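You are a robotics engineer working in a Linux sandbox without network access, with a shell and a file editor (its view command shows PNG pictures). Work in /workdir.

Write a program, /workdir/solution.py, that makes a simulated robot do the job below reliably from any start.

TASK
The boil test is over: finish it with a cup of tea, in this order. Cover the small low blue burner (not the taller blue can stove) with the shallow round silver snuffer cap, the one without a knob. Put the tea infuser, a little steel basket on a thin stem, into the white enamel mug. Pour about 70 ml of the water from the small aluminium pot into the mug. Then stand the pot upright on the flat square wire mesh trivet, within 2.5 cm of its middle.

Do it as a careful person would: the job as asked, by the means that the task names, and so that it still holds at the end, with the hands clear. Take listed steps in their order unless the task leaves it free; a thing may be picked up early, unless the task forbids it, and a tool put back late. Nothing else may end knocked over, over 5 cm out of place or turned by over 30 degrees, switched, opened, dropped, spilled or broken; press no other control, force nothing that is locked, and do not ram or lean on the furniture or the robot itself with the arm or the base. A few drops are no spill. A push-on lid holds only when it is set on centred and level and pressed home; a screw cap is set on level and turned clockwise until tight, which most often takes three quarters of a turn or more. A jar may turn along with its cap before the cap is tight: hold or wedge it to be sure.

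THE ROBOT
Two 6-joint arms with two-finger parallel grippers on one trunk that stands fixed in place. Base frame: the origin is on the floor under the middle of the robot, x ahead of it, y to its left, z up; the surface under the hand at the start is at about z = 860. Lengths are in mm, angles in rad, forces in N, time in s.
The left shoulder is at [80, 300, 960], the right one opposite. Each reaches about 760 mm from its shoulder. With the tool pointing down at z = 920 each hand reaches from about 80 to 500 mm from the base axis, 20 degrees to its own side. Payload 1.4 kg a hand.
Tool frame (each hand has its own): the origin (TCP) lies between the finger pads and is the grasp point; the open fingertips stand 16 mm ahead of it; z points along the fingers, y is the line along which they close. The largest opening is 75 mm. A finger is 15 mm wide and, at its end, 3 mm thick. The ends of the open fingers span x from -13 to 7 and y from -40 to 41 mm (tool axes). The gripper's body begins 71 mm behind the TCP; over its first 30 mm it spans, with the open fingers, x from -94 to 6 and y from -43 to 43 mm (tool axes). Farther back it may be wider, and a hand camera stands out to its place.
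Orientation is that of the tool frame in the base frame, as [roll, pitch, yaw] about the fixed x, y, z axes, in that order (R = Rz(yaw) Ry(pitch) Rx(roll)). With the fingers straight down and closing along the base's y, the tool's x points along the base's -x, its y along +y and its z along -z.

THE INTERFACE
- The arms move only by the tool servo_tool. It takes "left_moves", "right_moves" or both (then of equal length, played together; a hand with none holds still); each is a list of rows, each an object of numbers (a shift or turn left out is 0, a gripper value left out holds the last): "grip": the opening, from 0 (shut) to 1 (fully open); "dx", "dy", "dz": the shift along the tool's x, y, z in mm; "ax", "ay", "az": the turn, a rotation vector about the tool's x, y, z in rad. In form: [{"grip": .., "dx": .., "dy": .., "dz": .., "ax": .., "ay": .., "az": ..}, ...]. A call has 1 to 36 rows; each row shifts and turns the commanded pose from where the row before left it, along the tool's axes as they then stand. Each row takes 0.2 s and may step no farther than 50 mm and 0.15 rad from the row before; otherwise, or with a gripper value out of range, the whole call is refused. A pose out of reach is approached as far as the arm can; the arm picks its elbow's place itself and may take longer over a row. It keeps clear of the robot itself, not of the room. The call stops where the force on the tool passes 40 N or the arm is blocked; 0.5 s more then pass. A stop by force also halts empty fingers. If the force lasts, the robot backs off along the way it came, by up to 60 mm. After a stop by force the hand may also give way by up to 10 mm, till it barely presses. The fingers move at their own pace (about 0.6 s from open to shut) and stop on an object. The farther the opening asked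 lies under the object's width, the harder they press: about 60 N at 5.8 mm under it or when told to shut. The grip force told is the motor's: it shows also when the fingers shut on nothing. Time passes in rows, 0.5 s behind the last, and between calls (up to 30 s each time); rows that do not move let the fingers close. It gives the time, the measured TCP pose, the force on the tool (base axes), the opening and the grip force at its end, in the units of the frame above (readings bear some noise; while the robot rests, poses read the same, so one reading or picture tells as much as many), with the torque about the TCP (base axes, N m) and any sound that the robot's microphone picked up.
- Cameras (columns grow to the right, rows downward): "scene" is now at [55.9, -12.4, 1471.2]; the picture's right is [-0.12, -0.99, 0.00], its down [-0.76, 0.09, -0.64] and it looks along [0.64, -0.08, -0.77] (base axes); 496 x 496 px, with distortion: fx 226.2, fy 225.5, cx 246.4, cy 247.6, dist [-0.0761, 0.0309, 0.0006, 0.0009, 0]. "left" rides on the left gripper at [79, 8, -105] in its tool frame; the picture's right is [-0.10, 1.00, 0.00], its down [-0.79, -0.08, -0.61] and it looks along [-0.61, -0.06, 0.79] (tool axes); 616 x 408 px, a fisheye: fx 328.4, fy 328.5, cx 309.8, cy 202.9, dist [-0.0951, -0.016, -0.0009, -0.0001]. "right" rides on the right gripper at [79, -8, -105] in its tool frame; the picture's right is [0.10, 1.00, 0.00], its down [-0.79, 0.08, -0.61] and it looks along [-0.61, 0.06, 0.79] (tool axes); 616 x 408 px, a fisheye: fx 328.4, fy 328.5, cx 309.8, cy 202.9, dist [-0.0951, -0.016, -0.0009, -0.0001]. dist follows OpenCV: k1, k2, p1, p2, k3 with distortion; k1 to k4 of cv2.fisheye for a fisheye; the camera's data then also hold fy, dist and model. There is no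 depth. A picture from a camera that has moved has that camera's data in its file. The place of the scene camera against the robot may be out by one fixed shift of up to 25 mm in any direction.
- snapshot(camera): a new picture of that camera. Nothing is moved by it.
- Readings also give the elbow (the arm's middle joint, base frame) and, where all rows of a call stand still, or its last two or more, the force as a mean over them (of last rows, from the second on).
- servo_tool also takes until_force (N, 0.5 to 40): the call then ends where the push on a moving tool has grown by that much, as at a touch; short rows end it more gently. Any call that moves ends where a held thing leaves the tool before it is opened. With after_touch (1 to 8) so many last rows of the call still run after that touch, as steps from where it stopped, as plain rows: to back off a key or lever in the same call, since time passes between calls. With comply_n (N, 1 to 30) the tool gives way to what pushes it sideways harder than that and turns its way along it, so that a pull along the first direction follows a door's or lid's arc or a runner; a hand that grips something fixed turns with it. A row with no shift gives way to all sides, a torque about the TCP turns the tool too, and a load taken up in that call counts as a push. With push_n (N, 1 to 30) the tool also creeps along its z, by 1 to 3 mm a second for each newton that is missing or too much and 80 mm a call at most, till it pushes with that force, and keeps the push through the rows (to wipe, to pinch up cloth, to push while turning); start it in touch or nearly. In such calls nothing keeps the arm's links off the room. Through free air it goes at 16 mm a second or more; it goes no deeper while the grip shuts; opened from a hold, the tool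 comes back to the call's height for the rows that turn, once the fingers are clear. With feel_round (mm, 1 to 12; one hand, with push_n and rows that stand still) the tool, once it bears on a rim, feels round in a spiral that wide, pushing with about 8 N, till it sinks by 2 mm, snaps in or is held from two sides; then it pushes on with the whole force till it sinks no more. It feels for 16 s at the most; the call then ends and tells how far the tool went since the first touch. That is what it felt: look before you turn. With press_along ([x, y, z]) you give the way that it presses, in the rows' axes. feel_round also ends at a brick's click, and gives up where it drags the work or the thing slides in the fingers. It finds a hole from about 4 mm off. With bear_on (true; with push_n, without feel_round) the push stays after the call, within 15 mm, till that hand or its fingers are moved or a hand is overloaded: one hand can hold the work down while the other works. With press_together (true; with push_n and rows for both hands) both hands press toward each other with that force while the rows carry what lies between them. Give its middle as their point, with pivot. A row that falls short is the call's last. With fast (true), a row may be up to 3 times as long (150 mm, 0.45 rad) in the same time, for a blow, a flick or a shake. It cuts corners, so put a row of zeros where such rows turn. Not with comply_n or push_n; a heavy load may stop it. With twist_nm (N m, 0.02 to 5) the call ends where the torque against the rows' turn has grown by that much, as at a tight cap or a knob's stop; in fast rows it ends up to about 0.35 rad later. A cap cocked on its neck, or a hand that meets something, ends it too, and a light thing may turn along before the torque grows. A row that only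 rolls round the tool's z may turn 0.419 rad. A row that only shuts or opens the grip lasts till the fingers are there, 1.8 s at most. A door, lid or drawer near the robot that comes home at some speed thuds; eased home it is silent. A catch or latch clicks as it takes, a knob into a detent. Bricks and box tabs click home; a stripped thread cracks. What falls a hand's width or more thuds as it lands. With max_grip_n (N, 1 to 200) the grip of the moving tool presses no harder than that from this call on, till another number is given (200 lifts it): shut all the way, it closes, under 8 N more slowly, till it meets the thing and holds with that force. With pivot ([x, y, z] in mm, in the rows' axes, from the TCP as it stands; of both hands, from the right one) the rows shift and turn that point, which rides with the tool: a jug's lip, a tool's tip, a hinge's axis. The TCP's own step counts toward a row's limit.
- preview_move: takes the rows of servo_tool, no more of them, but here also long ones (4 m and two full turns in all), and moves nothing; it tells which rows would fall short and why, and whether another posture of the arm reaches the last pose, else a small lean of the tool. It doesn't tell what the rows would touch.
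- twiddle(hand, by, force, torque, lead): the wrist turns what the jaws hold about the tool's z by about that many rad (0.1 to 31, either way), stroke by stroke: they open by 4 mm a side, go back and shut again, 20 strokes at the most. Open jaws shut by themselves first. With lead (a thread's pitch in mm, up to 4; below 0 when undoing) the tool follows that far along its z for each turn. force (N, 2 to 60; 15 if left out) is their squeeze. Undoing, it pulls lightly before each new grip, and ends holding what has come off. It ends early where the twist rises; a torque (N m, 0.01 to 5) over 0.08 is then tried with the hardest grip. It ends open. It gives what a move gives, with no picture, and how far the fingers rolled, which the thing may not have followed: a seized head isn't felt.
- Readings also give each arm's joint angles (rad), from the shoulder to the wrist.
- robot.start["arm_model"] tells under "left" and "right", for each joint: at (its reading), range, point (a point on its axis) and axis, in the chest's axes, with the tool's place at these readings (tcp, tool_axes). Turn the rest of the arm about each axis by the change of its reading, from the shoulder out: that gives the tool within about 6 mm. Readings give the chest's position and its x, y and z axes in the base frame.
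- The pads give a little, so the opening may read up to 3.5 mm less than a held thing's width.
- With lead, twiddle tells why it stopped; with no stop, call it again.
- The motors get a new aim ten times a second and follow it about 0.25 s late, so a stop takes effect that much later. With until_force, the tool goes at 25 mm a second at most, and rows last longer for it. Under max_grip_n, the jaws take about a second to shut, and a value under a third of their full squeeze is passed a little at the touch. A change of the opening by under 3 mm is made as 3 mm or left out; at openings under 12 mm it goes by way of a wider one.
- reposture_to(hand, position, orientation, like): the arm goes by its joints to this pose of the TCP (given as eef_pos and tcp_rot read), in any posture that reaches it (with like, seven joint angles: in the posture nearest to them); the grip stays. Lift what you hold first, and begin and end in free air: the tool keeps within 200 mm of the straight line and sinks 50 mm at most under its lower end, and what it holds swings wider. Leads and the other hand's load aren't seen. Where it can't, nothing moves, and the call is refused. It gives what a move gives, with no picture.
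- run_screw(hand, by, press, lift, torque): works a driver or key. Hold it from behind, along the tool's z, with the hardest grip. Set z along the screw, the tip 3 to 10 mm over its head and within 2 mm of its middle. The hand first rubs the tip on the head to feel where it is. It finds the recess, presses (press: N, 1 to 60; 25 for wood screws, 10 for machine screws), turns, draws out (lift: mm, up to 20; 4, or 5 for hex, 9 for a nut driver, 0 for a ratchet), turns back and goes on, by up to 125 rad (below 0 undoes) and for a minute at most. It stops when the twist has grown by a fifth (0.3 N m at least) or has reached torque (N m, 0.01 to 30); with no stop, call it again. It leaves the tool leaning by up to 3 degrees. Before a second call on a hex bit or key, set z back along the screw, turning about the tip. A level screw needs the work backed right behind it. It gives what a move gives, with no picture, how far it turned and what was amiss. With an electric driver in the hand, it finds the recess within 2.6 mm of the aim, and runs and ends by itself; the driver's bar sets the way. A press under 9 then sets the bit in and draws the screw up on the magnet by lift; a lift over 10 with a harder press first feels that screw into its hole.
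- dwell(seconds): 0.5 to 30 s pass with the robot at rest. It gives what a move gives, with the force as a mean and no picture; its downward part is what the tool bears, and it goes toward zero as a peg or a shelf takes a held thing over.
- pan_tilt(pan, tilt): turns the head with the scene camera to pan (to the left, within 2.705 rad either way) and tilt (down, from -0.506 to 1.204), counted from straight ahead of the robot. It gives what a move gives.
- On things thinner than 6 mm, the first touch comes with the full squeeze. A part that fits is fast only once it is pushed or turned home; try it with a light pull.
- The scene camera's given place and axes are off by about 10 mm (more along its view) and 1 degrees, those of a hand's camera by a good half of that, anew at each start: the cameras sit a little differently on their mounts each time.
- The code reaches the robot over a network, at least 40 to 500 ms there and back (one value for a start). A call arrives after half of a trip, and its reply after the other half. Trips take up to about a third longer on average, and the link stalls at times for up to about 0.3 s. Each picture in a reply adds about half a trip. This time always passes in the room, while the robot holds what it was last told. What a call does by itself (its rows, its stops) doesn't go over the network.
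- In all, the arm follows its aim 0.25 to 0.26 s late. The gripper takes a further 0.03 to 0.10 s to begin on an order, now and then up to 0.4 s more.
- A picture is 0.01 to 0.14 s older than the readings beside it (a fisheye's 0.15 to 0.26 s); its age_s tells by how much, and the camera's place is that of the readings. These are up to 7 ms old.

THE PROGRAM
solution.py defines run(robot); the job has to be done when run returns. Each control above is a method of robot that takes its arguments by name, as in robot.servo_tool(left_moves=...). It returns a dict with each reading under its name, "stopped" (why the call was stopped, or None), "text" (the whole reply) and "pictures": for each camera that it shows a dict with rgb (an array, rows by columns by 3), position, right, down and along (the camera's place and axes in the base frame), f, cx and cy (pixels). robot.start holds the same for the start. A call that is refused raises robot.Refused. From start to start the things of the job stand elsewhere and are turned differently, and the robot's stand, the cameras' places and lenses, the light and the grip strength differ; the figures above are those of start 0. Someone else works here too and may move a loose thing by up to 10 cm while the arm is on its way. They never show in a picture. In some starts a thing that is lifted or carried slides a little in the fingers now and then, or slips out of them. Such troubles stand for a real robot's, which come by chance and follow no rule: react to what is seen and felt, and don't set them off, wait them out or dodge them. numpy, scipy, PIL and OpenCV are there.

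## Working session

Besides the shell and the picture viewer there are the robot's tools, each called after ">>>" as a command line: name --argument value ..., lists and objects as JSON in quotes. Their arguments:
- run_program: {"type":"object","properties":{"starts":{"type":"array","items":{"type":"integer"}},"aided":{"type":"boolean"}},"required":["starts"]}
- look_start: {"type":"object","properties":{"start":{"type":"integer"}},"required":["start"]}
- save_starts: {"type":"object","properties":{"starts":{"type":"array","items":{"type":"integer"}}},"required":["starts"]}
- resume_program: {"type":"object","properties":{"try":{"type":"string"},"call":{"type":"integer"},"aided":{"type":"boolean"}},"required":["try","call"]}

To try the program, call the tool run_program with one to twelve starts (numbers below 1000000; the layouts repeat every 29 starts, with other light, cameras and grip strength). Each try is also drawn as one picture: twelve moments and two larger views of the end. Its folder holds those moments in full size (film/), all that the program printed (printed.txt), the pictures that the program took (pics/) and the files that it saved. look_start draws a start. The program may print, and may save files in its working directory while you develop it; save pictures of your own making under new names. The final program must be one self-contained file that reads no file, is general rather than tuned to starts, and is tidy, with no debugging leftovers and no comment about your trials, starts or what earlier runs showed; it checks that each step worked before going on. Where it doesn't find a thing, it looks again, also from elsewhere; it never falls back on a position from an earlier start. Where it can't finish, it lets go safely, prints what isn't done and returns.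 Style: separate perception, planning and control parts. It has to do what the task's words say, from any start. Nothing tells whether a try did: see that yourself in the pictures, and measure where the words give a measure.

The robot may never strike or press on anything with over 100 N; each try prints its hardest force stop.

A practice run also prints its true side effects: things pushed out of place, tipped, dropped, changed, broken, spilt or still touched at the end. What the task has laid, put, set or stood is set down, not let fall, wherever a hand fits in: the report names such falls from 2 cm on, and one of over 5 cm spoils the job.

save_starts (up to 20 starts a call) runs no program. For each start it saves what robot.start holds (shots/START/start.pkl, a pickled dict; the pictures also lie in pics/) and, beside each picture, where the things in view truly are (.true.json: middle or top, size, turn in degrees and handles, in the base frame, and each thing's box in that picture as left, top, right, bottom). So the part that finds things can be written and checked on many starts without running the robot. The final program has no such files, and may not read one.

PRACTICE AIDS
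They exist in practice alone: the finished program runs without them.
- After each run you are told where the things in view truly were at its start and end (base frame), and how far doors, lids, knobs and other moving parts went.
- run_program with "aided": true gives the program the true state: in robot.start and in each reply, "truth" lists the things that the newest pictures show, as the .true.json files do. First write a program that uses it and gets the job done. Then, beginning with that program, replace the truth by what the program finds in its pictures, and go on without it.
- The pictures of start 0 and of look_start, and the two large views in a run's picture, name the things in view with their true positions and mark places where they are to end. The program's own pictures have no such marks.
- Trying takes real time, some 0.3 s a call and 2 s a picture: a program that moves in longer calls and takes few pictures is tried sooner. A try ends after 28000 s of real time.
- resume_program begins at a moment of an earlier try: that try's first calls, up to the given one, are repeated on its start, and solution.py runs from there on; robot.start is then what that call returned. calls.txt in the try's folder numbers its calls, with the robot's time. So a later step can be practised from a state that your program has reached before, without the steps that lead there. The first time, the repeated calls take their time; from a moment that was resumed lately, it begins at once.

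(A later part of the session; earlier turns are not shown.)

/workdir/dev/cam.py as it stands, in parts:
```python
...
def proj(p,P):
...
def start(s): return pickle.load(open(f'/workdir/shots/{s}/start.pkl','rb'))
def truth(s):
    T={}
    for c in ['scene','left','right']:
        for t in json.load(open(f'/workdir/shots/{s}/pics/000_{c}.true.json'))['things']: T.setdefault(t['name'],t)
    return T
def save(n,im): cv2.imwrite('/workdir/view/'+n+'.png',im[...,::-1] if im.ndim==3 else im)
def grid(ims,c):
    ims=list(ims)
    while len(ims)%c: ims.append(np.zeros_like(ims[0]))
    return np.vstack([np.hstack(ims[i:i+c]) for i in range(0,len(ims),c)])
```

View /workdir/view/a.png

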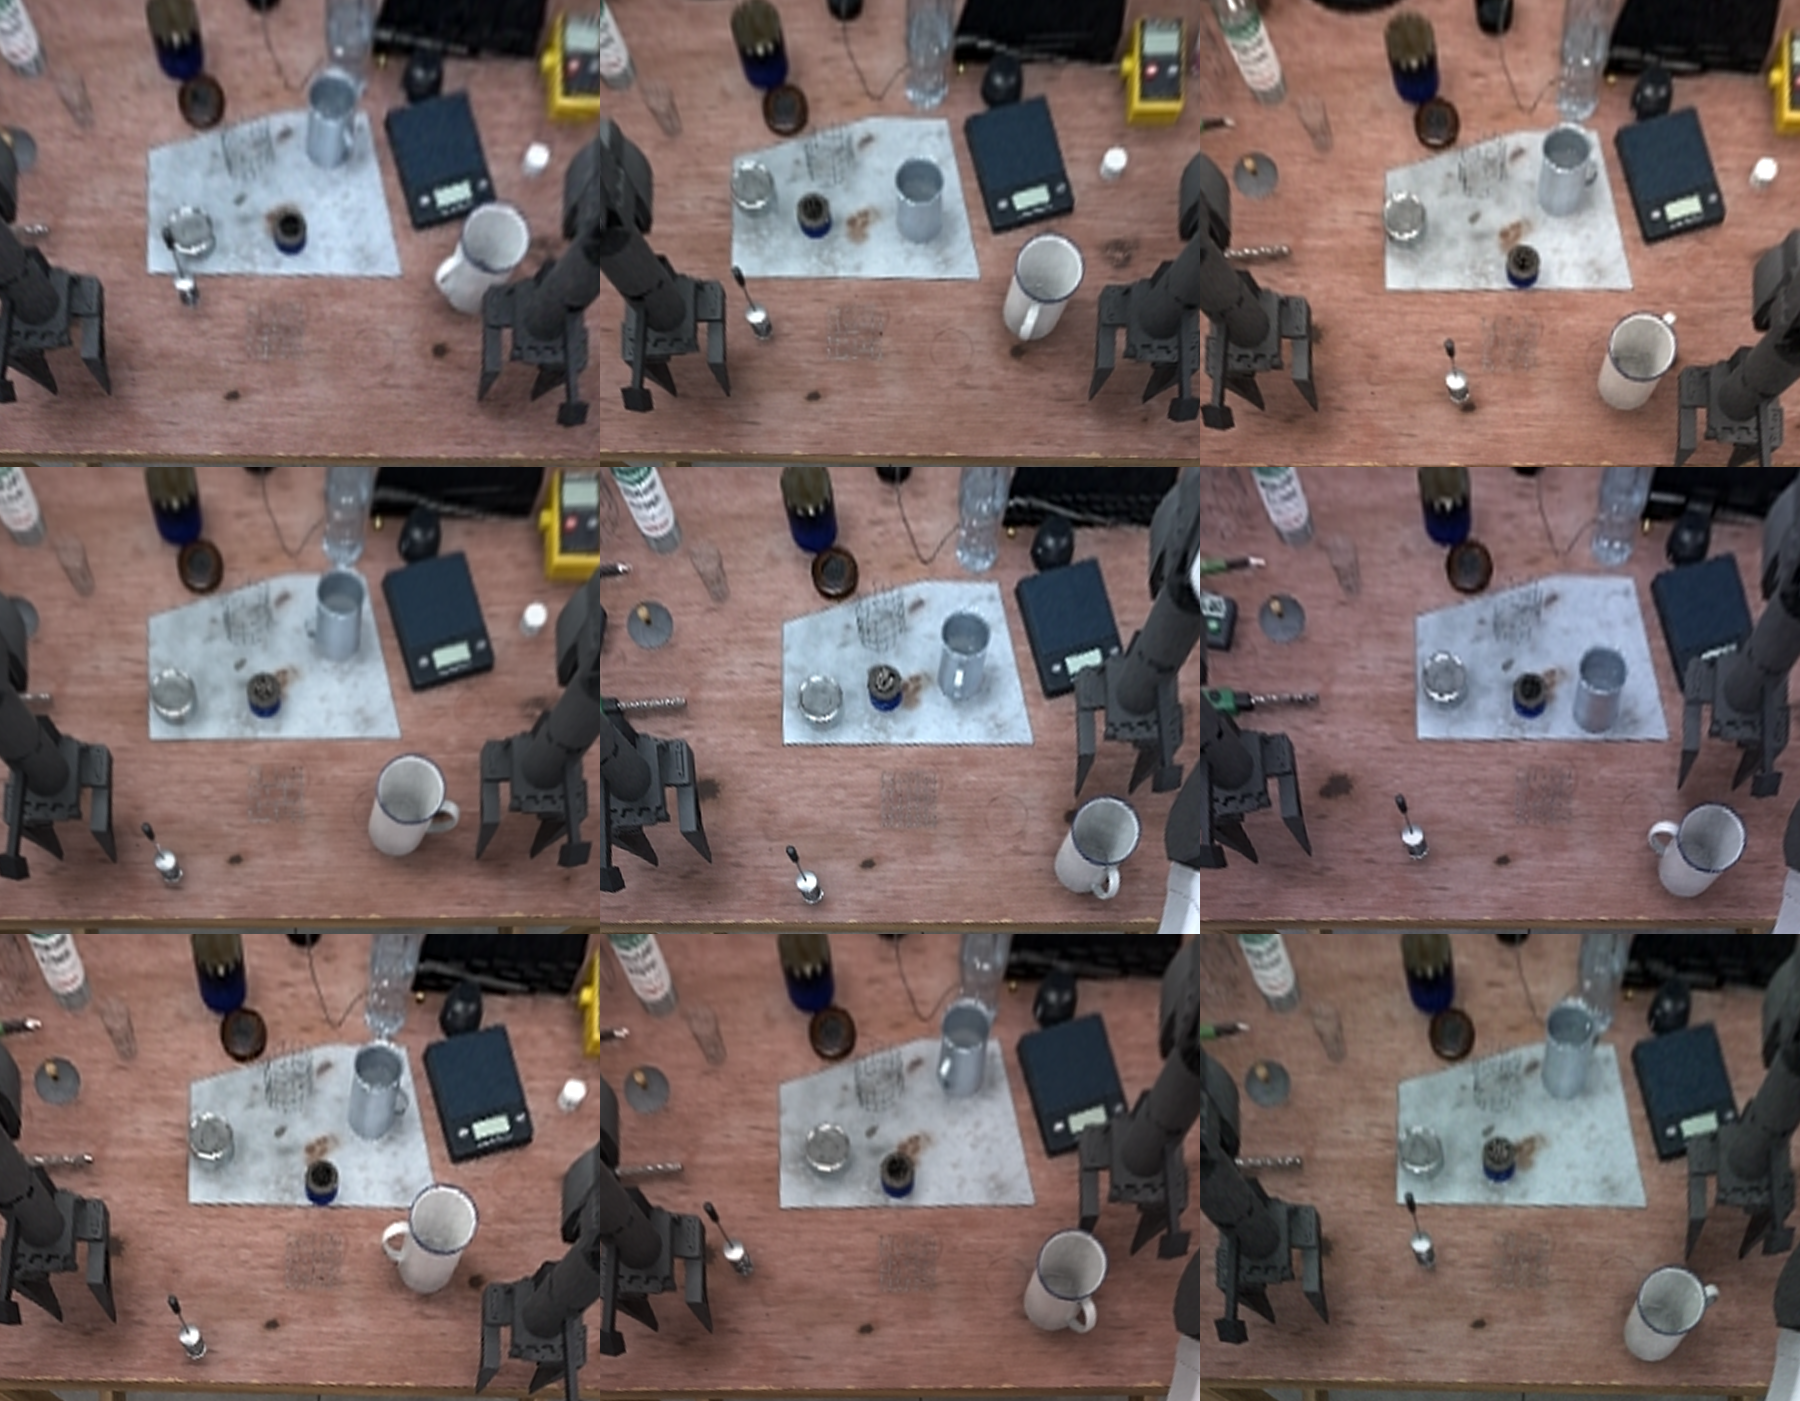

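```bash
cd /workdir/dev; cat > kin.py <<'E'
import numpy as np
from scipy.spatial.transform import Rotation as Rot

UP = np.array([0.0, 0.0, 1.0])
TOOL_DOWN = np.diag([-1.0, 1.0, -1.0])


def rotvec(v):
    return Rot.from_rotvec(v).as_matrix()


def tool_axes(yaw, lean, roll=0.0):
    """Fingers down, leaned forward by `lean`, toward the heading `yaw`."""
    return rotvec(UP * yaw) @ rotvec([0, -lean, 0]) @ TOOL_DOWN @ rotvec(UP * roll)


class Kinematics:
    def __init__(self, model, chest):
        self.at = np.array(model["at"])
        self.range = np.array(model["range"])
        self.point = np.array(model["point"]) + chest
        self.axis = np.array(model["axis"])
        self.tcp = np.array(model["tcp"]) + chest
        self.axes = Rot.from_matrix(np.array(model["tool_axes"]).T).as_matrix()
        p, a = self.point, self.axis
        wrist = p[5] + a[5] * np.dot(p[6] - p[5], a[5])
        self.wrist = self.axes.T @ (wrist - self.tcp)
        self.base = np.array([p[0][0], p[0][1], p[1][2]])
        self.offset = np.linalg.norm(p[1] - self.base)
        self.upper = np.linalg.norm(p[3] - p[1])
        self.fore = np.linalg.norm(p[4] - p[3])
        self.link = np.linalg.norm(wrist - p[4])
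        self.kink = self.at[3] - np.arccos(np.dot(p[3] - p[1], p[4] - p[3]) / self.upper / self.fore)
        self.sign = np.sign(a[0][2])

    def forward(self, q):
        pos, R = self.tcp, self.axes
        for i in range(6, -1, -1):
            T = rotvec(self.axis[i] * (q[i] - self.at[i]))
            pos, R = self.point[i] + T @ (pos - self.point[i]), T @ R
        return pos, R

    def inverse(self, pos, R):
        """Joint angles, and the reach in mm that is left."""
        w = pos + R @ self.wrist - self.base
        yaw = np.arctan2(w[1], w[0])
        M = rotvec(-yaw * UP) @ R @ TOOL_DOWN
        pitch, side, roll = Rot.from_matrix(M).as_euler("YXZ")
        r = np.hypot(w[0], w[1]) - self.offset + self.link * np.sin(pitch)
        h = w[2] + self.link * np.cos(pitch)
        d = np.hypot(r, h)
        bend = np.arccos(np.clip((d * d - self.upper ** 2 - self.fore ** 2) / (2 * self.upper * self.fore), -1, 1))
        q1 = np.arctan2(r, h) - np.arctan2(self.fore * np.sin(bend), self.upper + self.fore * np.cos(bend))
        q3 = bend + self.kink
        s = self.sign
        return np.array([s * yaw, q1, 0, q3, np.pi + pitch - q1 - q3, np.pi / 2 - s * side, -s * roll]), self.upper + self.fore - d
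E
python3 -c "
from cam import *; from kin import *
np.set_printoptions(precision=3,suppress=True,linewidth=150)
for s in [0,5]:
  d=start(s)
  for h in ['left','right']:
    K=Kinematics(d['arm_model'][h],np.array(d['chest position']))
    print(K.wrist,K.base,K.offset,K.upper,K.fore,K.link,K.kink)
    print(K.inverse(np.array(d[h+'_eef_pos']),Rot.from_euler('xyz',d[h+'_tcp_rot']).as_matrix()),d[h+'_joint angles'])
    q=np.array([.4,1,0,1,.3,1.2,.7]);print(K.inverse(*K.forward(q)))
KK={h:Kinematics(d['arm_model'][h],np.array(d['chest position'])) for h in ['left','right']}
def minlean(h,xy,z,back=0):
    K=KK[h];v=np.array(xy[:2])-K.base[:2];yaw=np.arctan2(v[1],v[0])
    for l in range(0,91):
        R=tool_axes(yaw,np.radians(l))
        q,m=K.inverse(np.array([*xy[:2],z])-back*R[:,2],R)
        if m>4: return l
    return 99
for s in range(29):
    T=truth(s)
    print(s,*[f\"{n.split()[-1][:3]} {minlean('left',T[n]['centre'],z,b):2d}/{minlean('right',T[n]['centre'],z,b):2d} \" for n,z,b in [('silver snuffer cap',873,8),('small blue burner',895,8),('steel tea infuser',955,0),('enamel mug',1045,0),('aluminium pot',905,6),('square mesh trivet',905,6)]])
"

```

```text
[ -43.948   -0.005 -166.315] [ 60.  300.2 960. ] 20.000249998437518 263.9907952940784 252.2380819781185 73.98256370661663 0.2402190990892914
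(array([-0.004,  0.465,  0.   ,  1.624,  1.043,  1.577, -0.005]), np.float64(118.66356191486227)) [-0.005, 0.464, 0.0, 1.625, 1.042, 1.578, -0.005]
(array([0.4, 1. , 0. , 1. , 0.3, 1.2, 0.7]), np.float64(36.805121953654634))
[ -44.02    -0.03  -166.241] [  60.  -299.8  960. ] 20.000249998437518 263.9938067455371 252.21124082800114 74.02228118483914 0.24024586714208085
(array([ 0.005,  0.138,  0.   ,  2.064,  0.934,  1.564, -0.006]), np.float64(200.03288988359822)) [0.005, 0.138, 0.0, 2.065, 0.934, 1.562, -0.005]
(array([0.4, 1. , 0. , 1. , 0.3, 1.2, 0.7]), np.float64(36.791658204109524))
[ -44.011    0.028 -166.394] [ 59.9 299.9 960.1] 20.000000000000007 264.04056506529446 252.21675202095514 73.9971658165344 0.24042466768148918
(array([-0.004,  0.457,  0.   ,  1.604,  1.093,  1.564, -0.007]), np.float64(115.3201668265113)) [-0.003, 0.457, 0.0, 1.604, 1.094, 1.564, -0.007]
(array([0.4, 1. , 0. , 1. , 0.3, 1.2, 0.7]), np.float64(36.76617330209979))
[ -43.915   -0.024 -166.322] [  59.9 -300.1  960.1] 20.000000000000007 264.0353764176308 252.24476208635141 73.97827254457043 0.23989769472517042
(array([-0.003,  0.903,  0.   ,  0.89 ,  1.342,  1.565, -0.004]), np.float64(26.997677393289962)) [-0.003, 0.904, 0.0, 0.888, 1.342, 1.566, -0.005]
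(array([0.4  , 1.   , 0.   , 1.001, 0.3  , 1.2  , 0.7  ]), np.float64(36.87420418507628))
0 cap 33/50  bur 40/35  inf 19/47  mug 99/20  pot 72/37  tri 28/10 
1 cap 28/60  bur 41/43  inf 18/52  mug 82/29  pot 99/70  tri 15/22 
2 cap 40/99  bur 37/68  inf  5/56  mug 60/23  pot 52/49  tri  9/29 
3 cap 38/69  bur 41/33  inf  2/19  mug 56/ 8  pot 81/53  tri 21/16 
4 cap 27/67  bur 38/47  inf  0/35  mug 48/ 9  pot 73/58  tri 15/22 
5 cap 31/54  bur 45/47  inf  0/21  mug 62/ 0  pot 64/43  tri 21/16 
6 cap 38/54  bur 48/38  inf  0/27  mug 60/ 0  pot 62/30  tri 28/10 
7 cap 36/65  bur 40/34  inf  0/27  mug 56/19  pot 78/50  tri 21/16 
8 cap 36/56  bur 39/38  inf  3/55  mug 58/ 0  pot 99/65  tri 21/16 
9 cap 32/60  bur 41/44  inf 11/40  mug 54/ 0  pot 99/67  tri 21/16 
10 cap 27/63  bur 40/54  inf 17/73  mug 65/18  pot 43/38  tri 15/22 
11 cap 38/99  bur 46/90  inf  0/39  mug 48/43  pot 62/77  tri 15/44 
12 cap 47/99  bur 49/57  inf 43/43  mug 70/17  pot 62/47  tri 24/31 
13 cap 32/52  bur 47/46  inf  8/31  mug 88/25  pot 61/37  tri 21/16 
14 cap 27/49  bur 39/37  inf 16/26  mug 48/ 0  pot 67/47  tri 21/16 
15 cap 26/55  bur 36/41  inf  0/45  mug 53/ 9  pot 68/47  tri 21/16 
16 cap 32/71  bur 34/47  inf 18/57  mug 48/ 0  pot 67/54  tri 15/22 
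17 cap 28/70  bur 34/49  inf  0/58  mug 50/ 7  pot 65/67  tri  9/29 
18 cap 48/99  bur 44/62  inf 33/56  mug 83/30  pot 56/49  tri 24/31 
19 cap 31/53  bur 43/39  inf 11/51  mug 70/ 3  pot 99/54  tri 21/16 
20 cap 46/99  bur 50/67  inf  2/42  mug 72/29  pot 64/53  tri 24/31 
21 cap 27/51  bur 43/49  inf  0/48  mug 70/13  pot 81/52  tri 21/16 
22 cap 33/78  bur 37/57  inf  4/43  mug 34/14  pot 58/46  tri 15/22 
23 cap 27/51  bur 47/46  inf  0/39  mug 65/12  pot 60/39  tri 21/16 
24 cap 46/78  bur 45/51  inf 15/53  mug 43/19  pot 55/36  tri 21/16 
25 cap 39/87  bur 47/66  inf  0/57  mug 89/29  pot 65/52  tri 24/31 
26 cap 51/99  bur 42/44  inf  0/25  mug 71/13  pot 61/40  tri 21/16 
27 cap 28/56  bur 42/52  inf  0/13  mug 49/ 0  pot 58/46  tri 15/22 
28 cap 41/42  bur 52/29  inf 13/16  mug 73/ 9  pot 99/53  tri 28/10 
```

```bash
cd /workdir/dev; cat > exp_base.py <<'E'

import pickle
np.set_printoptions(precision=2,suppress=True,linewidth=160)
class Arm:
    def __init__(s,robot,side):
        s.robot,s.side=robot,side
        s.kin=Kinematics(robot.start['arm_model'][side],np.array(robot.start['chest position']))
        s.take(robot.start); s.cp,s.cR=s.pos.copy(),s.R.copy()
    def take(s,r):
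        s.r=r;s.pos=np.array(r[s.side+'_eef_pos']);s.R=Rot.from_euler('xyz',r[s.side+'_tcp_rot']).as_matrix()
    def rows(s,p,R,step=40,turn=.12):
        w=Rot.from_matrix(s.cR.T@R).as_rotvec(); d=np.asarray(p,float)-s.cp
        n=max(1,int(np.ceil(max(np.linalg.norm(d)/step,np.linalg.norm(w)/turn))))
        out=[]
        for i in range(n):
            v=s.cR.T@d/n
            out.append(dict(zip(['dx','dy','dz','ax','ay','az'],map(float,[*v,*(w/n)]))))
            s.cR=s.cR@rotvec(w/n)
        s.cp=np.asarray(p,float)
        return out
    def move(s,p,R,step=40,turn=.12,grip=None,**k):
        rows=s.rows(p,R,step,turn)
        if grip is not None: rows[0]['grip']=grip
        for i in range(0,len(rows),36):
            s.take(s.robot.servo_tool(**{s.side+'_moves':rows[i:i+36]},**k))
        print(s.side,'t',s.r['t'],'cmd',s.cp,'err',s.pos-s.cp,np.degrees(Rot.from_matrix(s.R@s.cR.T).as_rotvec()),'F',s.r[s.side+'_force'],'gap',s.r[s.side+'_finger_gap'],s.r['stopped'],list(s.r['pictures']))
        return s.r
E
cat kin.py exp_base.py - > ../solution.py <<'E'
def run(robot):
    L,Rr=Arm(robot,'left'),Arm(robot,'right')
    rad=np.radians
    r=L.move([380,300,1000],tool_axes(0,rad(10))); print(r['text']); print(r.keys())
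    for i in range(3): L.move(L.cp,L.cR)
    Rr.move([300,-300,1020],tool_axes(0,rad(10)))
    Rr.move([420,-320,1040],tool_axes(0,rad(10))); r=robot.snapshot(camera='right'); print(r['text']); print(r.keys()); print(r.get('truth'))
    Rr.move([560,-180,1030],tool_axes(.25,rad(35))); robot.snapshot(camera='right')
    Rr.move([630,-160,970],tool_axes(.25,rad(38))); robot.snapshot(camera='right')
    Rr.move([450,-100,950],tool_axes(.5,rad(10))); robot.snapshot(camera='right')
    Rr.move([570,-40,930],tool_axes(.5,rad(33))); robot.snapshot(camera='right')
    Rr.move([350,-250,1020],tool_axes(0,rad(10)))
    L.move([480,150,1000],tool_axes(-.35,rad(20))); robot.snapshot(camera='left')
    L.move([560,200,1010],tool_axes(-.5,rad(33))); robot.snapshot(camera='left')
    L.move([605,150,990],tool_axes(-.5,rad(36))); robot.snapshot(camera='left')
    robot.snapshot(camera='scene')
    L.move([400,200,1100],tool_axes(-.3,rad(45)))
    Rr.move([340,-100,1150],tool_axes(1.3,rad(55))); robot.snapshot(camera='right'); robot.snapshot(camera='scene')
    L.move([380,130,1150],tool_axes(-1.3,rad(55))); robot.snapshot(camera='right'); robot.snapshot(camera='left')
    Rr.move([400,-200,1100],tool_axes(.3,rad(45)));robot.snapshot(camera='left')
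    Rr.move(Rr.cp,Rr.cR,grip=0.);robot.snapshot(camera='left');robot.snapshot(camera='right')
    print(robot.preview_move(right_moves=[{'dz':500}])['text'])
E
```

```text
(no output)
```

>>> run_program --starts '[0]' --aided true

```text
start 0: the program ran to its end; ended at 31 s after 36 calls; force stops 0; side effects: none; picture: runs/003_start0/film.png
truly, at the start (base frame, mm): silver snuffer cap middle [626.0, 78.0, 871.0], turned 127.0 degrees; small blue burner middle [604.0, -21.0, 873.0], turned -23.0 degrees; steel tea infuser middle [535.0, 124.0, 912.0], turned 135.0 degrees; enamel mug middle [514.0, -343.0, 900.0], turned -36.0 degrees; aluminium pot middle [655.0, -151.0, 891.0], turned -160.0 degrees; mesh trivet top top [495.0, -70.0, 862.0], turned -90.0 degrees; lighter trigger middle [617.0, 390.0, 881.0], slid to -0.0 (shut 0.0, open 3.0); green long lighter middle [619.0, 363.0, 870.0], turned -86.0 degrees; square mesh trivet middle [495.0, -70.0, 861.0], turned -90.0 degrees; aluminium pot lid middle [745.0, 305.0, 870.0], turned -90.0 degrees; grey stopwatch middle [735.0, 400.0, 868.0], turned -102.0 degrees; scale power button middle [669.0, -282.0, 876.0], slid to -0.0 (shut 0.0, open 2.0); scale tare button middle [693.0, -365.0, 876.0], slid to -0.0 (shut 0.0, open 2.0); small measuring cup middle [795.0, 205.0, 880.0], turned -70.0 degrees; notebook middle [735.0, 535.0, 866.0], turned -86.0 degrees; pen middle [815.0, 400.0, 865.0], turned -82.0 degrees
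truly, at the end (base frame, mm): silver snuffer cap middle [626.0, 78.0, 871.0], turned 127.0 degrees; small blue burner middle [604.0, -21.0, 873.0], turned -23.0 degrees; steel tea infuser middle [535.0, 124.0, 912.0], turned 135.0 degrees; enamel mug middle [514.0, -343.0, 900.0], turned -36.0 degrees; aluminium pot middle [655.0, -151.0, 891.0], turned -160.0 degrees; mesh trivet top top [495.0, -70.0, 862.0], turned -90.0 degrees; square mesh trivet middle [495.0, -70.0, 861.0], turned -90.0 degrees; scale power button middle [669.0, -282.0, 876.0], slid to -0.0 (shut 0.0, open 2.0); aluminium heat sheet middle [694.0, -70.0, 861.0], turned -90.0 degrees; scale tare button middle [693.0, -365.0, 876.0], slid to -0.0 (shut 0.0, open 2.0); black digital scale middle [736.0, -307.0, 869.0], turned -74.0 degrees; small mesh pot stand middle [739.0, -32.0, 880.0], turned -62.0 degrees
truly, parts that move: lighter trigger slides from 0 (shut) to 3 (open) mm: -0 at the start, -0 to -0 on the way, -0 at the end; scale power button slides from 0 (shut) to 2 (open) mm: -0 at the start, -0 to -0 on the way, -0 at the end; scale tare button slides from 0 (shut) to 2 (open) mm: -0 at the start, -0 to -0 on the way, -0 at the end; stopwatch start button slides from 0 (shut) to 2 (open) mm: -0 at the start, -0 to -0 on the way, -0 at the end; stopwatch reset button slides from 0 (shut) to 2 (open) mm: -0 at the start, -0 to -0 on the way, -0 at the end
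w': -0.0, 'shut_open': [0.0, 2.0]}, {'name': 'black digital scale', 'centre': [736.0, -307.0, 869.0], 'size': [125.0, 170.0, 18.0], 'yaw': -74.0, 'tilt': 0, 'foot_top_z': [860.0, 878.0]}, {'name': 'stopwatch start button', 'centre': [717.0, 392.0, 878.0], 'handles': [[717.0, 392.0, 881.0]], 'moves': 'slides', 'axis': [0.0, 0.0, -1.0], 'now': -0.0, 'shut_open': [0.0, 2.0]}, {'name': 'white bottle cap', 'centre': [740.0, -445.0, 867.0], 'size': [31.0, 31.0, 14.0], 'yaw': -90.0, 'tilt': 0, 'foot_top_z': [860.0, 874.0]}, {'name': 'aluminium pot lid', 'centre': [745.0, 305.0, 870.0], 'size': [67.0, 67.0, 21.0], 'yaw': -90.0, 'tilt': 0, 'foot_top_z': [860.0, 881.0]}, {'name': 'grey stopwatch', 'centre': [735.0, 400.0, 868.0], 'size': [58.0, 70.0, 17.0], 'yaw': -102.0, 'tilt': 0, 'foot_top_z': [860.0, 877.0]}]
right t 8.1 cmd [ 560. -180. 1030.] err [-1.4 -3.5  3.4] [ 0.26  0.06 -0.36] F [-10.5, -3.3, -6.3] gap 75.1 None []
right t 9.4 cmd [ 630. -160.  970.] err [ 1.3 -2.1  6.2] [ 0.21 -0.52  0.03] F [3.2, 0.5, 1.6] gap 75.1 None []
right t 11.1 cmd [ 450. -100.  950.] err [ 2.7  0.7 -6.1] [-0.17  0.27  0.09] F [9.2, 3.5, 2.9] gap 75.1 None []
right t 12.6 cmd [570. -40. 930.] err [-0.6 -0.4  7.2] [-0.01 -0.34 -0.08] F [0.1, -0.2, 0.3] gap 75.1 None []
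right t 14.9 cmd [ 350. -250. 1020.] err [ 4.   1.3 -1.5] [ 0.48 -0.03  0.41] F [2.3, 2.0, 0.2] gap 75.1 None []
left t 16.4 cmd [ 480.  150. 1000.] err [0.9 0.5 0.9] [-0.25 -0.76  0.38] F [-9.9, 4.1, -5.0] gap 75.1 None []
left t 17.7 cmd [ 560.  200. 1010.] err [-2.3  0.2  1.3] [0.26 0.12 0.36] F [-8.7, 1.0, -4.5] gap 75.1 None []
left t 18.7 cmd [605. 150. 990.] err [4.  0.2 9.1] [-0.52 -1.39 -0.22] F [-11.6, 3.3, -5.4] gap 75.1 None []
left t 20.8 cmd [ 400.  200. 1100.] err [-0.9  0.8  4.6] [ 0.12  0.17 -0.31] F [4.1, -0.3, 4.2] gap 75.1 None []
right t 24.0 cmd [ 340. -100. 1150.] err [-0.6 -3.9 -0.4] [-0.14  0.54 -0.77] F [-4.6, 0.6, -5.0] gap 75.1 None []
left t 26.6 cmd [ 380.  130. 1150.] err [-2.2  0.7 -0.8] [ 0.22 -0.37  0.16] F [-6.8, -2.4, -6.6] gap 75.1 None []
right t 29.1 cmd [ 400. -200. 1100.] err [-0.7  1.7  2.2] [-0.08 -0.24  0.75] F [0.2, -0.2, 1.4] gap 75.1 None []
right t 30.4 cmd [ 400. -200. 1100.] err [0.5 1.3 0.1] [ 0.01 -0.09  0.19] F [1.7, 1.4, 1.8] gap 0.0 None []
right hand would fall short: row 1 (row 1: the arm is stretched; short by 45.0 mm and 0.0 rad; no clear posture reaches the last pose from here; it does with the tool turned by [0.157, -0.506, 0.0] rad about the base axes)
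```

```bash
cd /workdir; R=runs/003_start0; ls $R $R/pics; cut -c1-400 $R/printed.txt | head -50; head -5 $R/calls.txt | cut -c1-300; cat $R/pics/*1_right.json | head -3; cd dev; python3 -c "
from cam import *; import glob
fs=[f for f in sorted(glob.glob('../$R/pics/*.png')) if 'scene' not in f]
print(fs)
ims=[cv2.imread(f)[::-1,::-1,::-1] for f in fs]
save('a',grid(ims[2:11],3)); save('b',grid(ims[11:],3))"
```

```text
runs/003_start0:
calls.txt
film
film.png
pics
printed.txt
solution.py

runs/003_start0/pics:
000_left.json
000_left.png
000_right.json
000_right.png
000_scene.json
000_scene.png
008_right.json
008_right.png
010_right.json
010_right.png
012_right.json
012_right.png
014_right.json
014_right.png
017_right.json
017_right.png
020_left.json
020_left.png
023_left.json
023_left.png
025_left.json
025_left.png
026_scene.json
026_scene.png
030_right.json
030_right.png
031_scene.json
031_scene.png
033_right.json
033_right.png
034_left.json
034_left.png
036_left.json
036_left.png
039_left.json
039_left.png
040_right.json
040_right.png
left t 1.3 cmd [ 380.  300. 1000.] err [-1.   0.6 -3.4] [0.32 0.78 0.14] F [-4.3, 1.4, -4.4] gap 75.1 None []
t: 1.3
left_eef_pos: [379.0, 300.6, 996.6]
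left_tcp_rot: [3.136, 0.161, -3.14]
left_force: [-4.3, 1.4, -4.4]
left_moment: [-0.01, -0.09, -0.05]
left_finger_gap: 75.1
left_grip_force: 0.1
left_joint angles: [0.002, 0.202, 0.0, 1.52, 1.26, 1.576, 0.002]
left_elbow: [132.8, 300.0, 1219.2]
right_eef_pos: [306.7, -297.5, 884.8]
right_tcp_rot: [3.133, 0.005, -3.131]
right_force: [-0.3, 0.3, 0.9]
right_moment: [0.04, 0.03, 0.01]
right_finger_gap: 75.1
right_grip_force: 0.0
right_joint angles: [0.005, 0.138, 0.0, 2.065, 0.934, 1.562, -0.005]
right_elbow: [115.8, -299.9, 1222.0]
left joints allow a turn about the tool's z of: [2.094, -2.094]
chest position: [-0.0, 0.2, 960.0]
chest axes: [[1.0, 0.0, 0.0], [0.0, 1.0, 0.0], [0.0, 0.0, 1.0]]
head pan, tilt: [-0.12, 0.874]
dict_keys(['stopped', 'text', 't', 'left_eef_pos', 'left_tcp_rot', 'left_force', 'left_moment', 'left_finger_gap', 'left_grip_force', 'left_joint angles', 'left_elbow', 'right_eef_pos', 'right_tcp_rot', 'right_force', 'right_moment', 'right_finger_gap', 'right_grip_force', 'right_joint angles', 'right_elbow', "left joints allow a turn about the tool's z of", 'chest position', 'chest axes', 'head p
left t 2.0 cmd [ 380.  300. 1000.] err [-0.8  0.6 -3.1] [0.32 0.78 0.14] F [-1.4, 0.5, -1.7] gap 75.1 None []
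left t 2.8 cmd [ 380.  300. 1000.] err [-0.8  0.6 -3.1] [0.32 0.78 0.14] F [-0.9, 1.0, -1.9] gap 75.1 None []
left t 3.6 cmd [ 380.  300. 1000.] err [-0.8  0.6 -3. ] [0.32 0.78 0.14] F [-1.2, 0.3, -1.9] gap 75.1 None []
right t 4.9 cmd [ 300. -300. 1020.] err [-0.5 -0.1 -4.3] [0.2  0.78 0.24] F [2.9, 1.3, 0.3] gap 75.1 None []
right t 6.4 cmd [ 420. -320. 1040.] err [-1.7  0.4  0.8] [-0.2  -0.31  0.05] F [-9.1, 0.2, -7.0] gap 75.1 None []
taken
dict_keys(['stopped', 'text', 'taken', 'truth', 'pictures'])
[{'name': 'silver snuffer cap', 'centre': [626.0, 78.0, 871.0], 'size': [65.0, 64.0, 19.0], 'yaw': 127.0, 'tilt': 0, 'foot_top_z': [862.0, 881.0]}, {'name': 'small blue burner', 'centre': [604.0, -21.0, 873.0], 'size': [49.0, 49.0, 22.0], 'yaw': -23.0, 'tilt': 0, 'foot_top_z': [862.0, 884.0]}, {'name': 'steel tea infuser', 'centre': [535.0, 124.0, 912.0], 'size': [29.0, 29.0, 105.0], 'yaw': 135.0,
right t 8.1 cmd [ 560. -180. 1030.] err [-1.4 -3.5  3.4] [ 0.26  0.06 -0.36] F [-10.5, -3.3, -6.3] gap 75.1 None []
right t 9.4 cmd [ 630. -160.  970.] err [ 1.3 -2.1  6.2] [ 0.21 -0.52  0.03] F [3.2, 0.5, 1.6] gap 75.1 None []
right t 11.1 cmd [ 450. -100.  950.] err [ 2.7  0.7 -6.1] [-0.17  0.27  0.09] F [9.2, 3.5, 2.9] gap 75.1 None []
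right t 12.6 cmd [570. -40. 930.] err [-0.6 -0.4  7.2] [-0.01 -0.34 -0.08] F [0.1, -0.2, 0.3] gap 75.1 None []
right t 14.9 cmd [ 350. -250. 1020.] err [ 4.   1.3 -1.5] [ 0.48 -0.03  0.41] F [2.3, 2.0, 0.2] gap 75.1 None []
left t 16.4 cmd [ 480.  150. 1000.] err [0.9 0.5 0.9] [-0.25 -0.76  0.38] F [-9.9, 4.1, -5.0] gap 75.1 None []
left t 17.7 cmd [ 560.  200. 1010.] err [-2.3  0.2  1.3] [0.26 0.12 0.36] F [-8.7, 1.0, -4.5] gap 75.1 None []
left t 18.7 cmd [605. 150. 990.] err [4.  0.2 9.1] [-0.52 -1.39 -0.22] F [-11.6, 3.3, -5.4] gap 75.1 None []
left t 20.8 cmd [ 400.  200. 1100.] err [-0.9  0.8  4.6] [ 0.12  0.17 -0.31] F [4.1, -0.3, 4.2] gap 75.1 None []
right t 24.0 cmd [ 340. -100. 1150.] err [-0.6 -3.9 -0.4] [-0.14  0.54 -0.77] F [-4.6, 0.6, -5.0] gap 75.1 None []
left t 26.6 cmd [ 380.  130. 1150.] err [-2.2  0.7 -0.8] [ 0.22 -0.37  0.16] F [-6.8, -2.4, -6.6] gap 75.1 None []
right t 29.1 cmd [ 400. -200. 1100.] err [-0.7  1.7  2.2] [-0.08 -0.24  0.75] F [0.2, -0.2, 1.4] gap 75.1 None []
right t 30.4 cmd [ 400. -200. 1100.] err [0.5 1.3 0.1] [ 0.01 -0.09  0.19] F [1.7, 1.4, 1.8] gap 0.0 None []
right hand would fall short: row 1 (row 1: the arm is stretched; short by 45.0 mm and 0.0 rad; no clear posture reaches the last pose from here; it does with the tool turned by [0.157, -0.506, 0.0] rad about the base axes)
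1 1.3 s servo_tool
2 2.0 s servo_tool
3 2.8 s servo_tool
4 3.6 s servo_tool
5 4.9 s servo_tool
['../runs/003_start0/pics/000_left.png', '../runs/003_start0/pics/000_right.png', '../runs/003_start0/pics/008_right.png', '../runs/003_start0/pics/010_right.png', '../runs/003_start0/pics/012_right.png', '../runs/003_start0/pics/014_right.png', '../runs/003_start0/pics/017_right.png', '../runs/003_start0/pics/020_left.png', '../runs/003_start0/pics/023_left.png', '../runs/003_start0/pics/025_left.png', '../runs/003_start0/pics/030_right.png', '../runs/003_start0/pics/033_right.png', '../runs/003_start0/pics/034_left.png', '../runs/003_start0/pics/036_left.png', '../runs/003_start0/pics/039_left.png', '../runs/003_start0/pics/040_right.png']cat: 'runs/003_start0/pics/*1_right.json': No such file or directory
```

View /workdir/view/a.png

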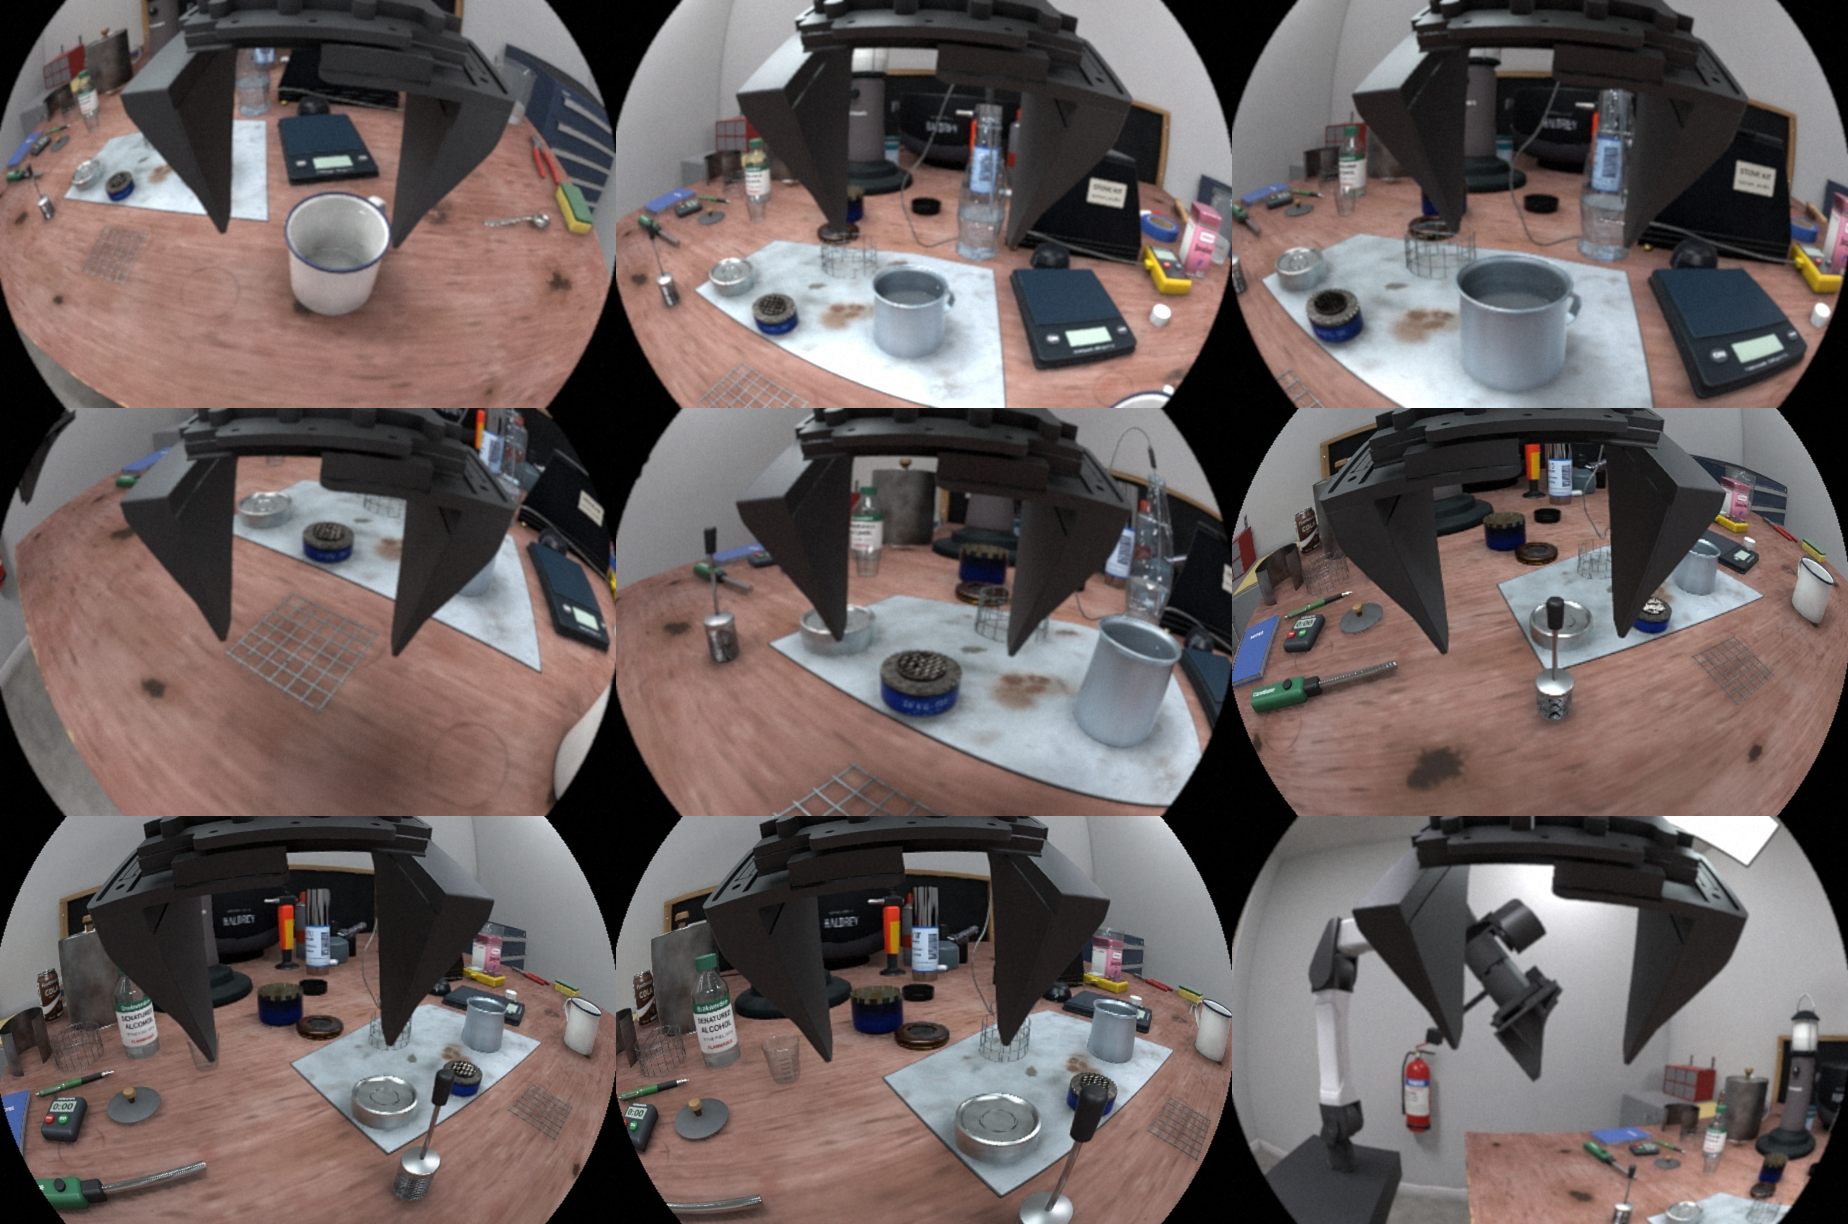

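```bash
cd /workdir/dev; cat >> cam.py <<'E'
def pic(run,name):
    import glob
    d=glob.glob(f'/workdir/runs/{run}*')[0]
    p=json.load(open(f'{d}/pics/{name}.json'))
    p={k:(np.array(v) if isinstance(v,list) else v) for k,v in p.items()}
    p['rgb']=cv2.imread(f'{d}/pics/{name}.png')[...,::-1].copy()
    return p
def crop(p,P,half,size=450,flip=True):
    u=proj(p,P); im=cv2.getRectSubPix(p['rgb'],(2*half,2*half),(float(np.clip(u[0],0,615)),float(np.clip(u[1],0,407))))
    im=cv2.resize(im,(size,size),interpolation=cv2.INTER_CUBIC)
    return im[::-1,::-1] if flip else im
E
python3 -c "
from cam import *
P=lambda n:pic('003',n)
save('a',grid([crop(P('012_right'),[655,-151,895],75),crop(P('025_left'),[626,78,871],60),crop(P('017_right'),[604,-21,873],55),crop(P('008_right'),[505,-335,905],70),
crop(P('030_right'),[340,210,1150],90),crop(P('036_left'),[340,-210,1150],100),crop(P('039_left'),[340,-210,1150],100),crop(P('040_right'),[400,-200,1110],150)],4))"
```

```text
(no output)
```

View /workdir/view/a.png

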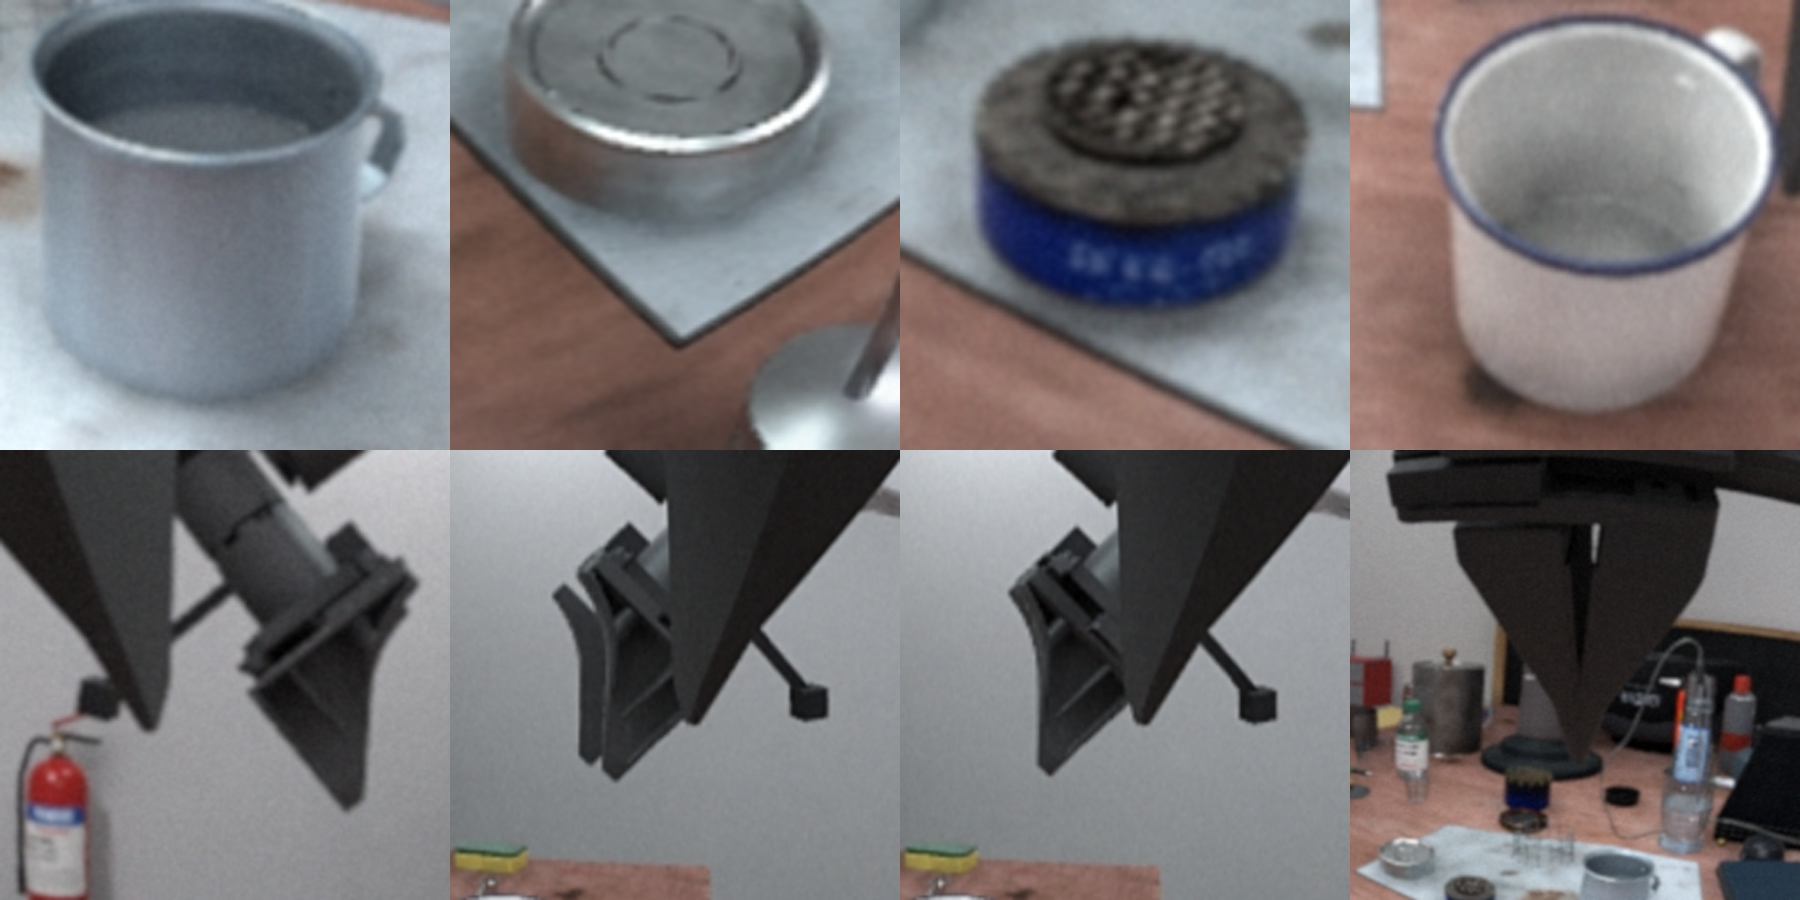

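```bash
cd /workdir/dev; cat > t1.py <<'E'
from cam import *; from kin import *
out=[]
for h in ['left','right']:
    base=cv2.resize(start(1)['pictures'][h]['rgb'],None,fx=3,fy=3,interpolation=cv2.INTER_CUBIC)
    base=(255*(base/255.)**.6).astype(np.uint8)
    for s in range(0,14):
        d=start(s);p=d['pictures'][h]
        if d[h+'_eef_pos'][0]<350: continue
        r=cv2.resize(cv2.GaussianBlur(p['rgb'][...,0].astype(np.float32),(0,0),.8),None,fx=3,fy=3)
        m=(r<0.62*np.median(r[300:700,750:1100])).astype(np.uint8)
        cs,_=cv2.findContours(m,cv2.RETR_LIST,cv2.CHAIN_APPROX_NONE)
        cv2.drawContours(base,[c for c in cs if len(c)>500],-1,(0,255,0),1)
    R=Rot.from_euler('xyz',d[h+'_tcp_rot']).as_matrix();t=np.array(d[h+'_eef_pos'])
    print(h,R.T@(p['position']-t),R.T@np.array([p['right'],p['down'],p['along']]).T)
    for y in(-37.5,37.5):
        for x,z,c in [(0,0,(255,0,0)),(0,16,(255,255,0)),(7,16,(0,0,255)),(7,0,(0,255,255)),(6,-71,(255,0,255))]:
            u=proj(p,t+R@[x,y,z])*3+1
            cv2.circle(base,(int(u[0]),int(u[1])),4,c,-1)
    out.append(base[400:1150,200:1700])
save('a',np.vstack(out))
E
python3 t1.py
```

```text
left [  78.85742001    7.23000909 -104.68698237] [[-0.09713563 -0.7875992  -0.60840001]
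 [ 0.9952861  -0.07748305 -0.05853795]
 [-0.00107012 -0.61134243  0.79143187]]
right [  79.11807227   -6.68731755 -104.78101175] [[ 9.78483198e-02 -7.87950882e-01 -6.07958373e-01]
 [ 9.95181823e-01  7.70514654e-02  6.04215988e-02]
 [-7.38649470e-04 -6.10955758e-01  7.91635962e-01]]
```

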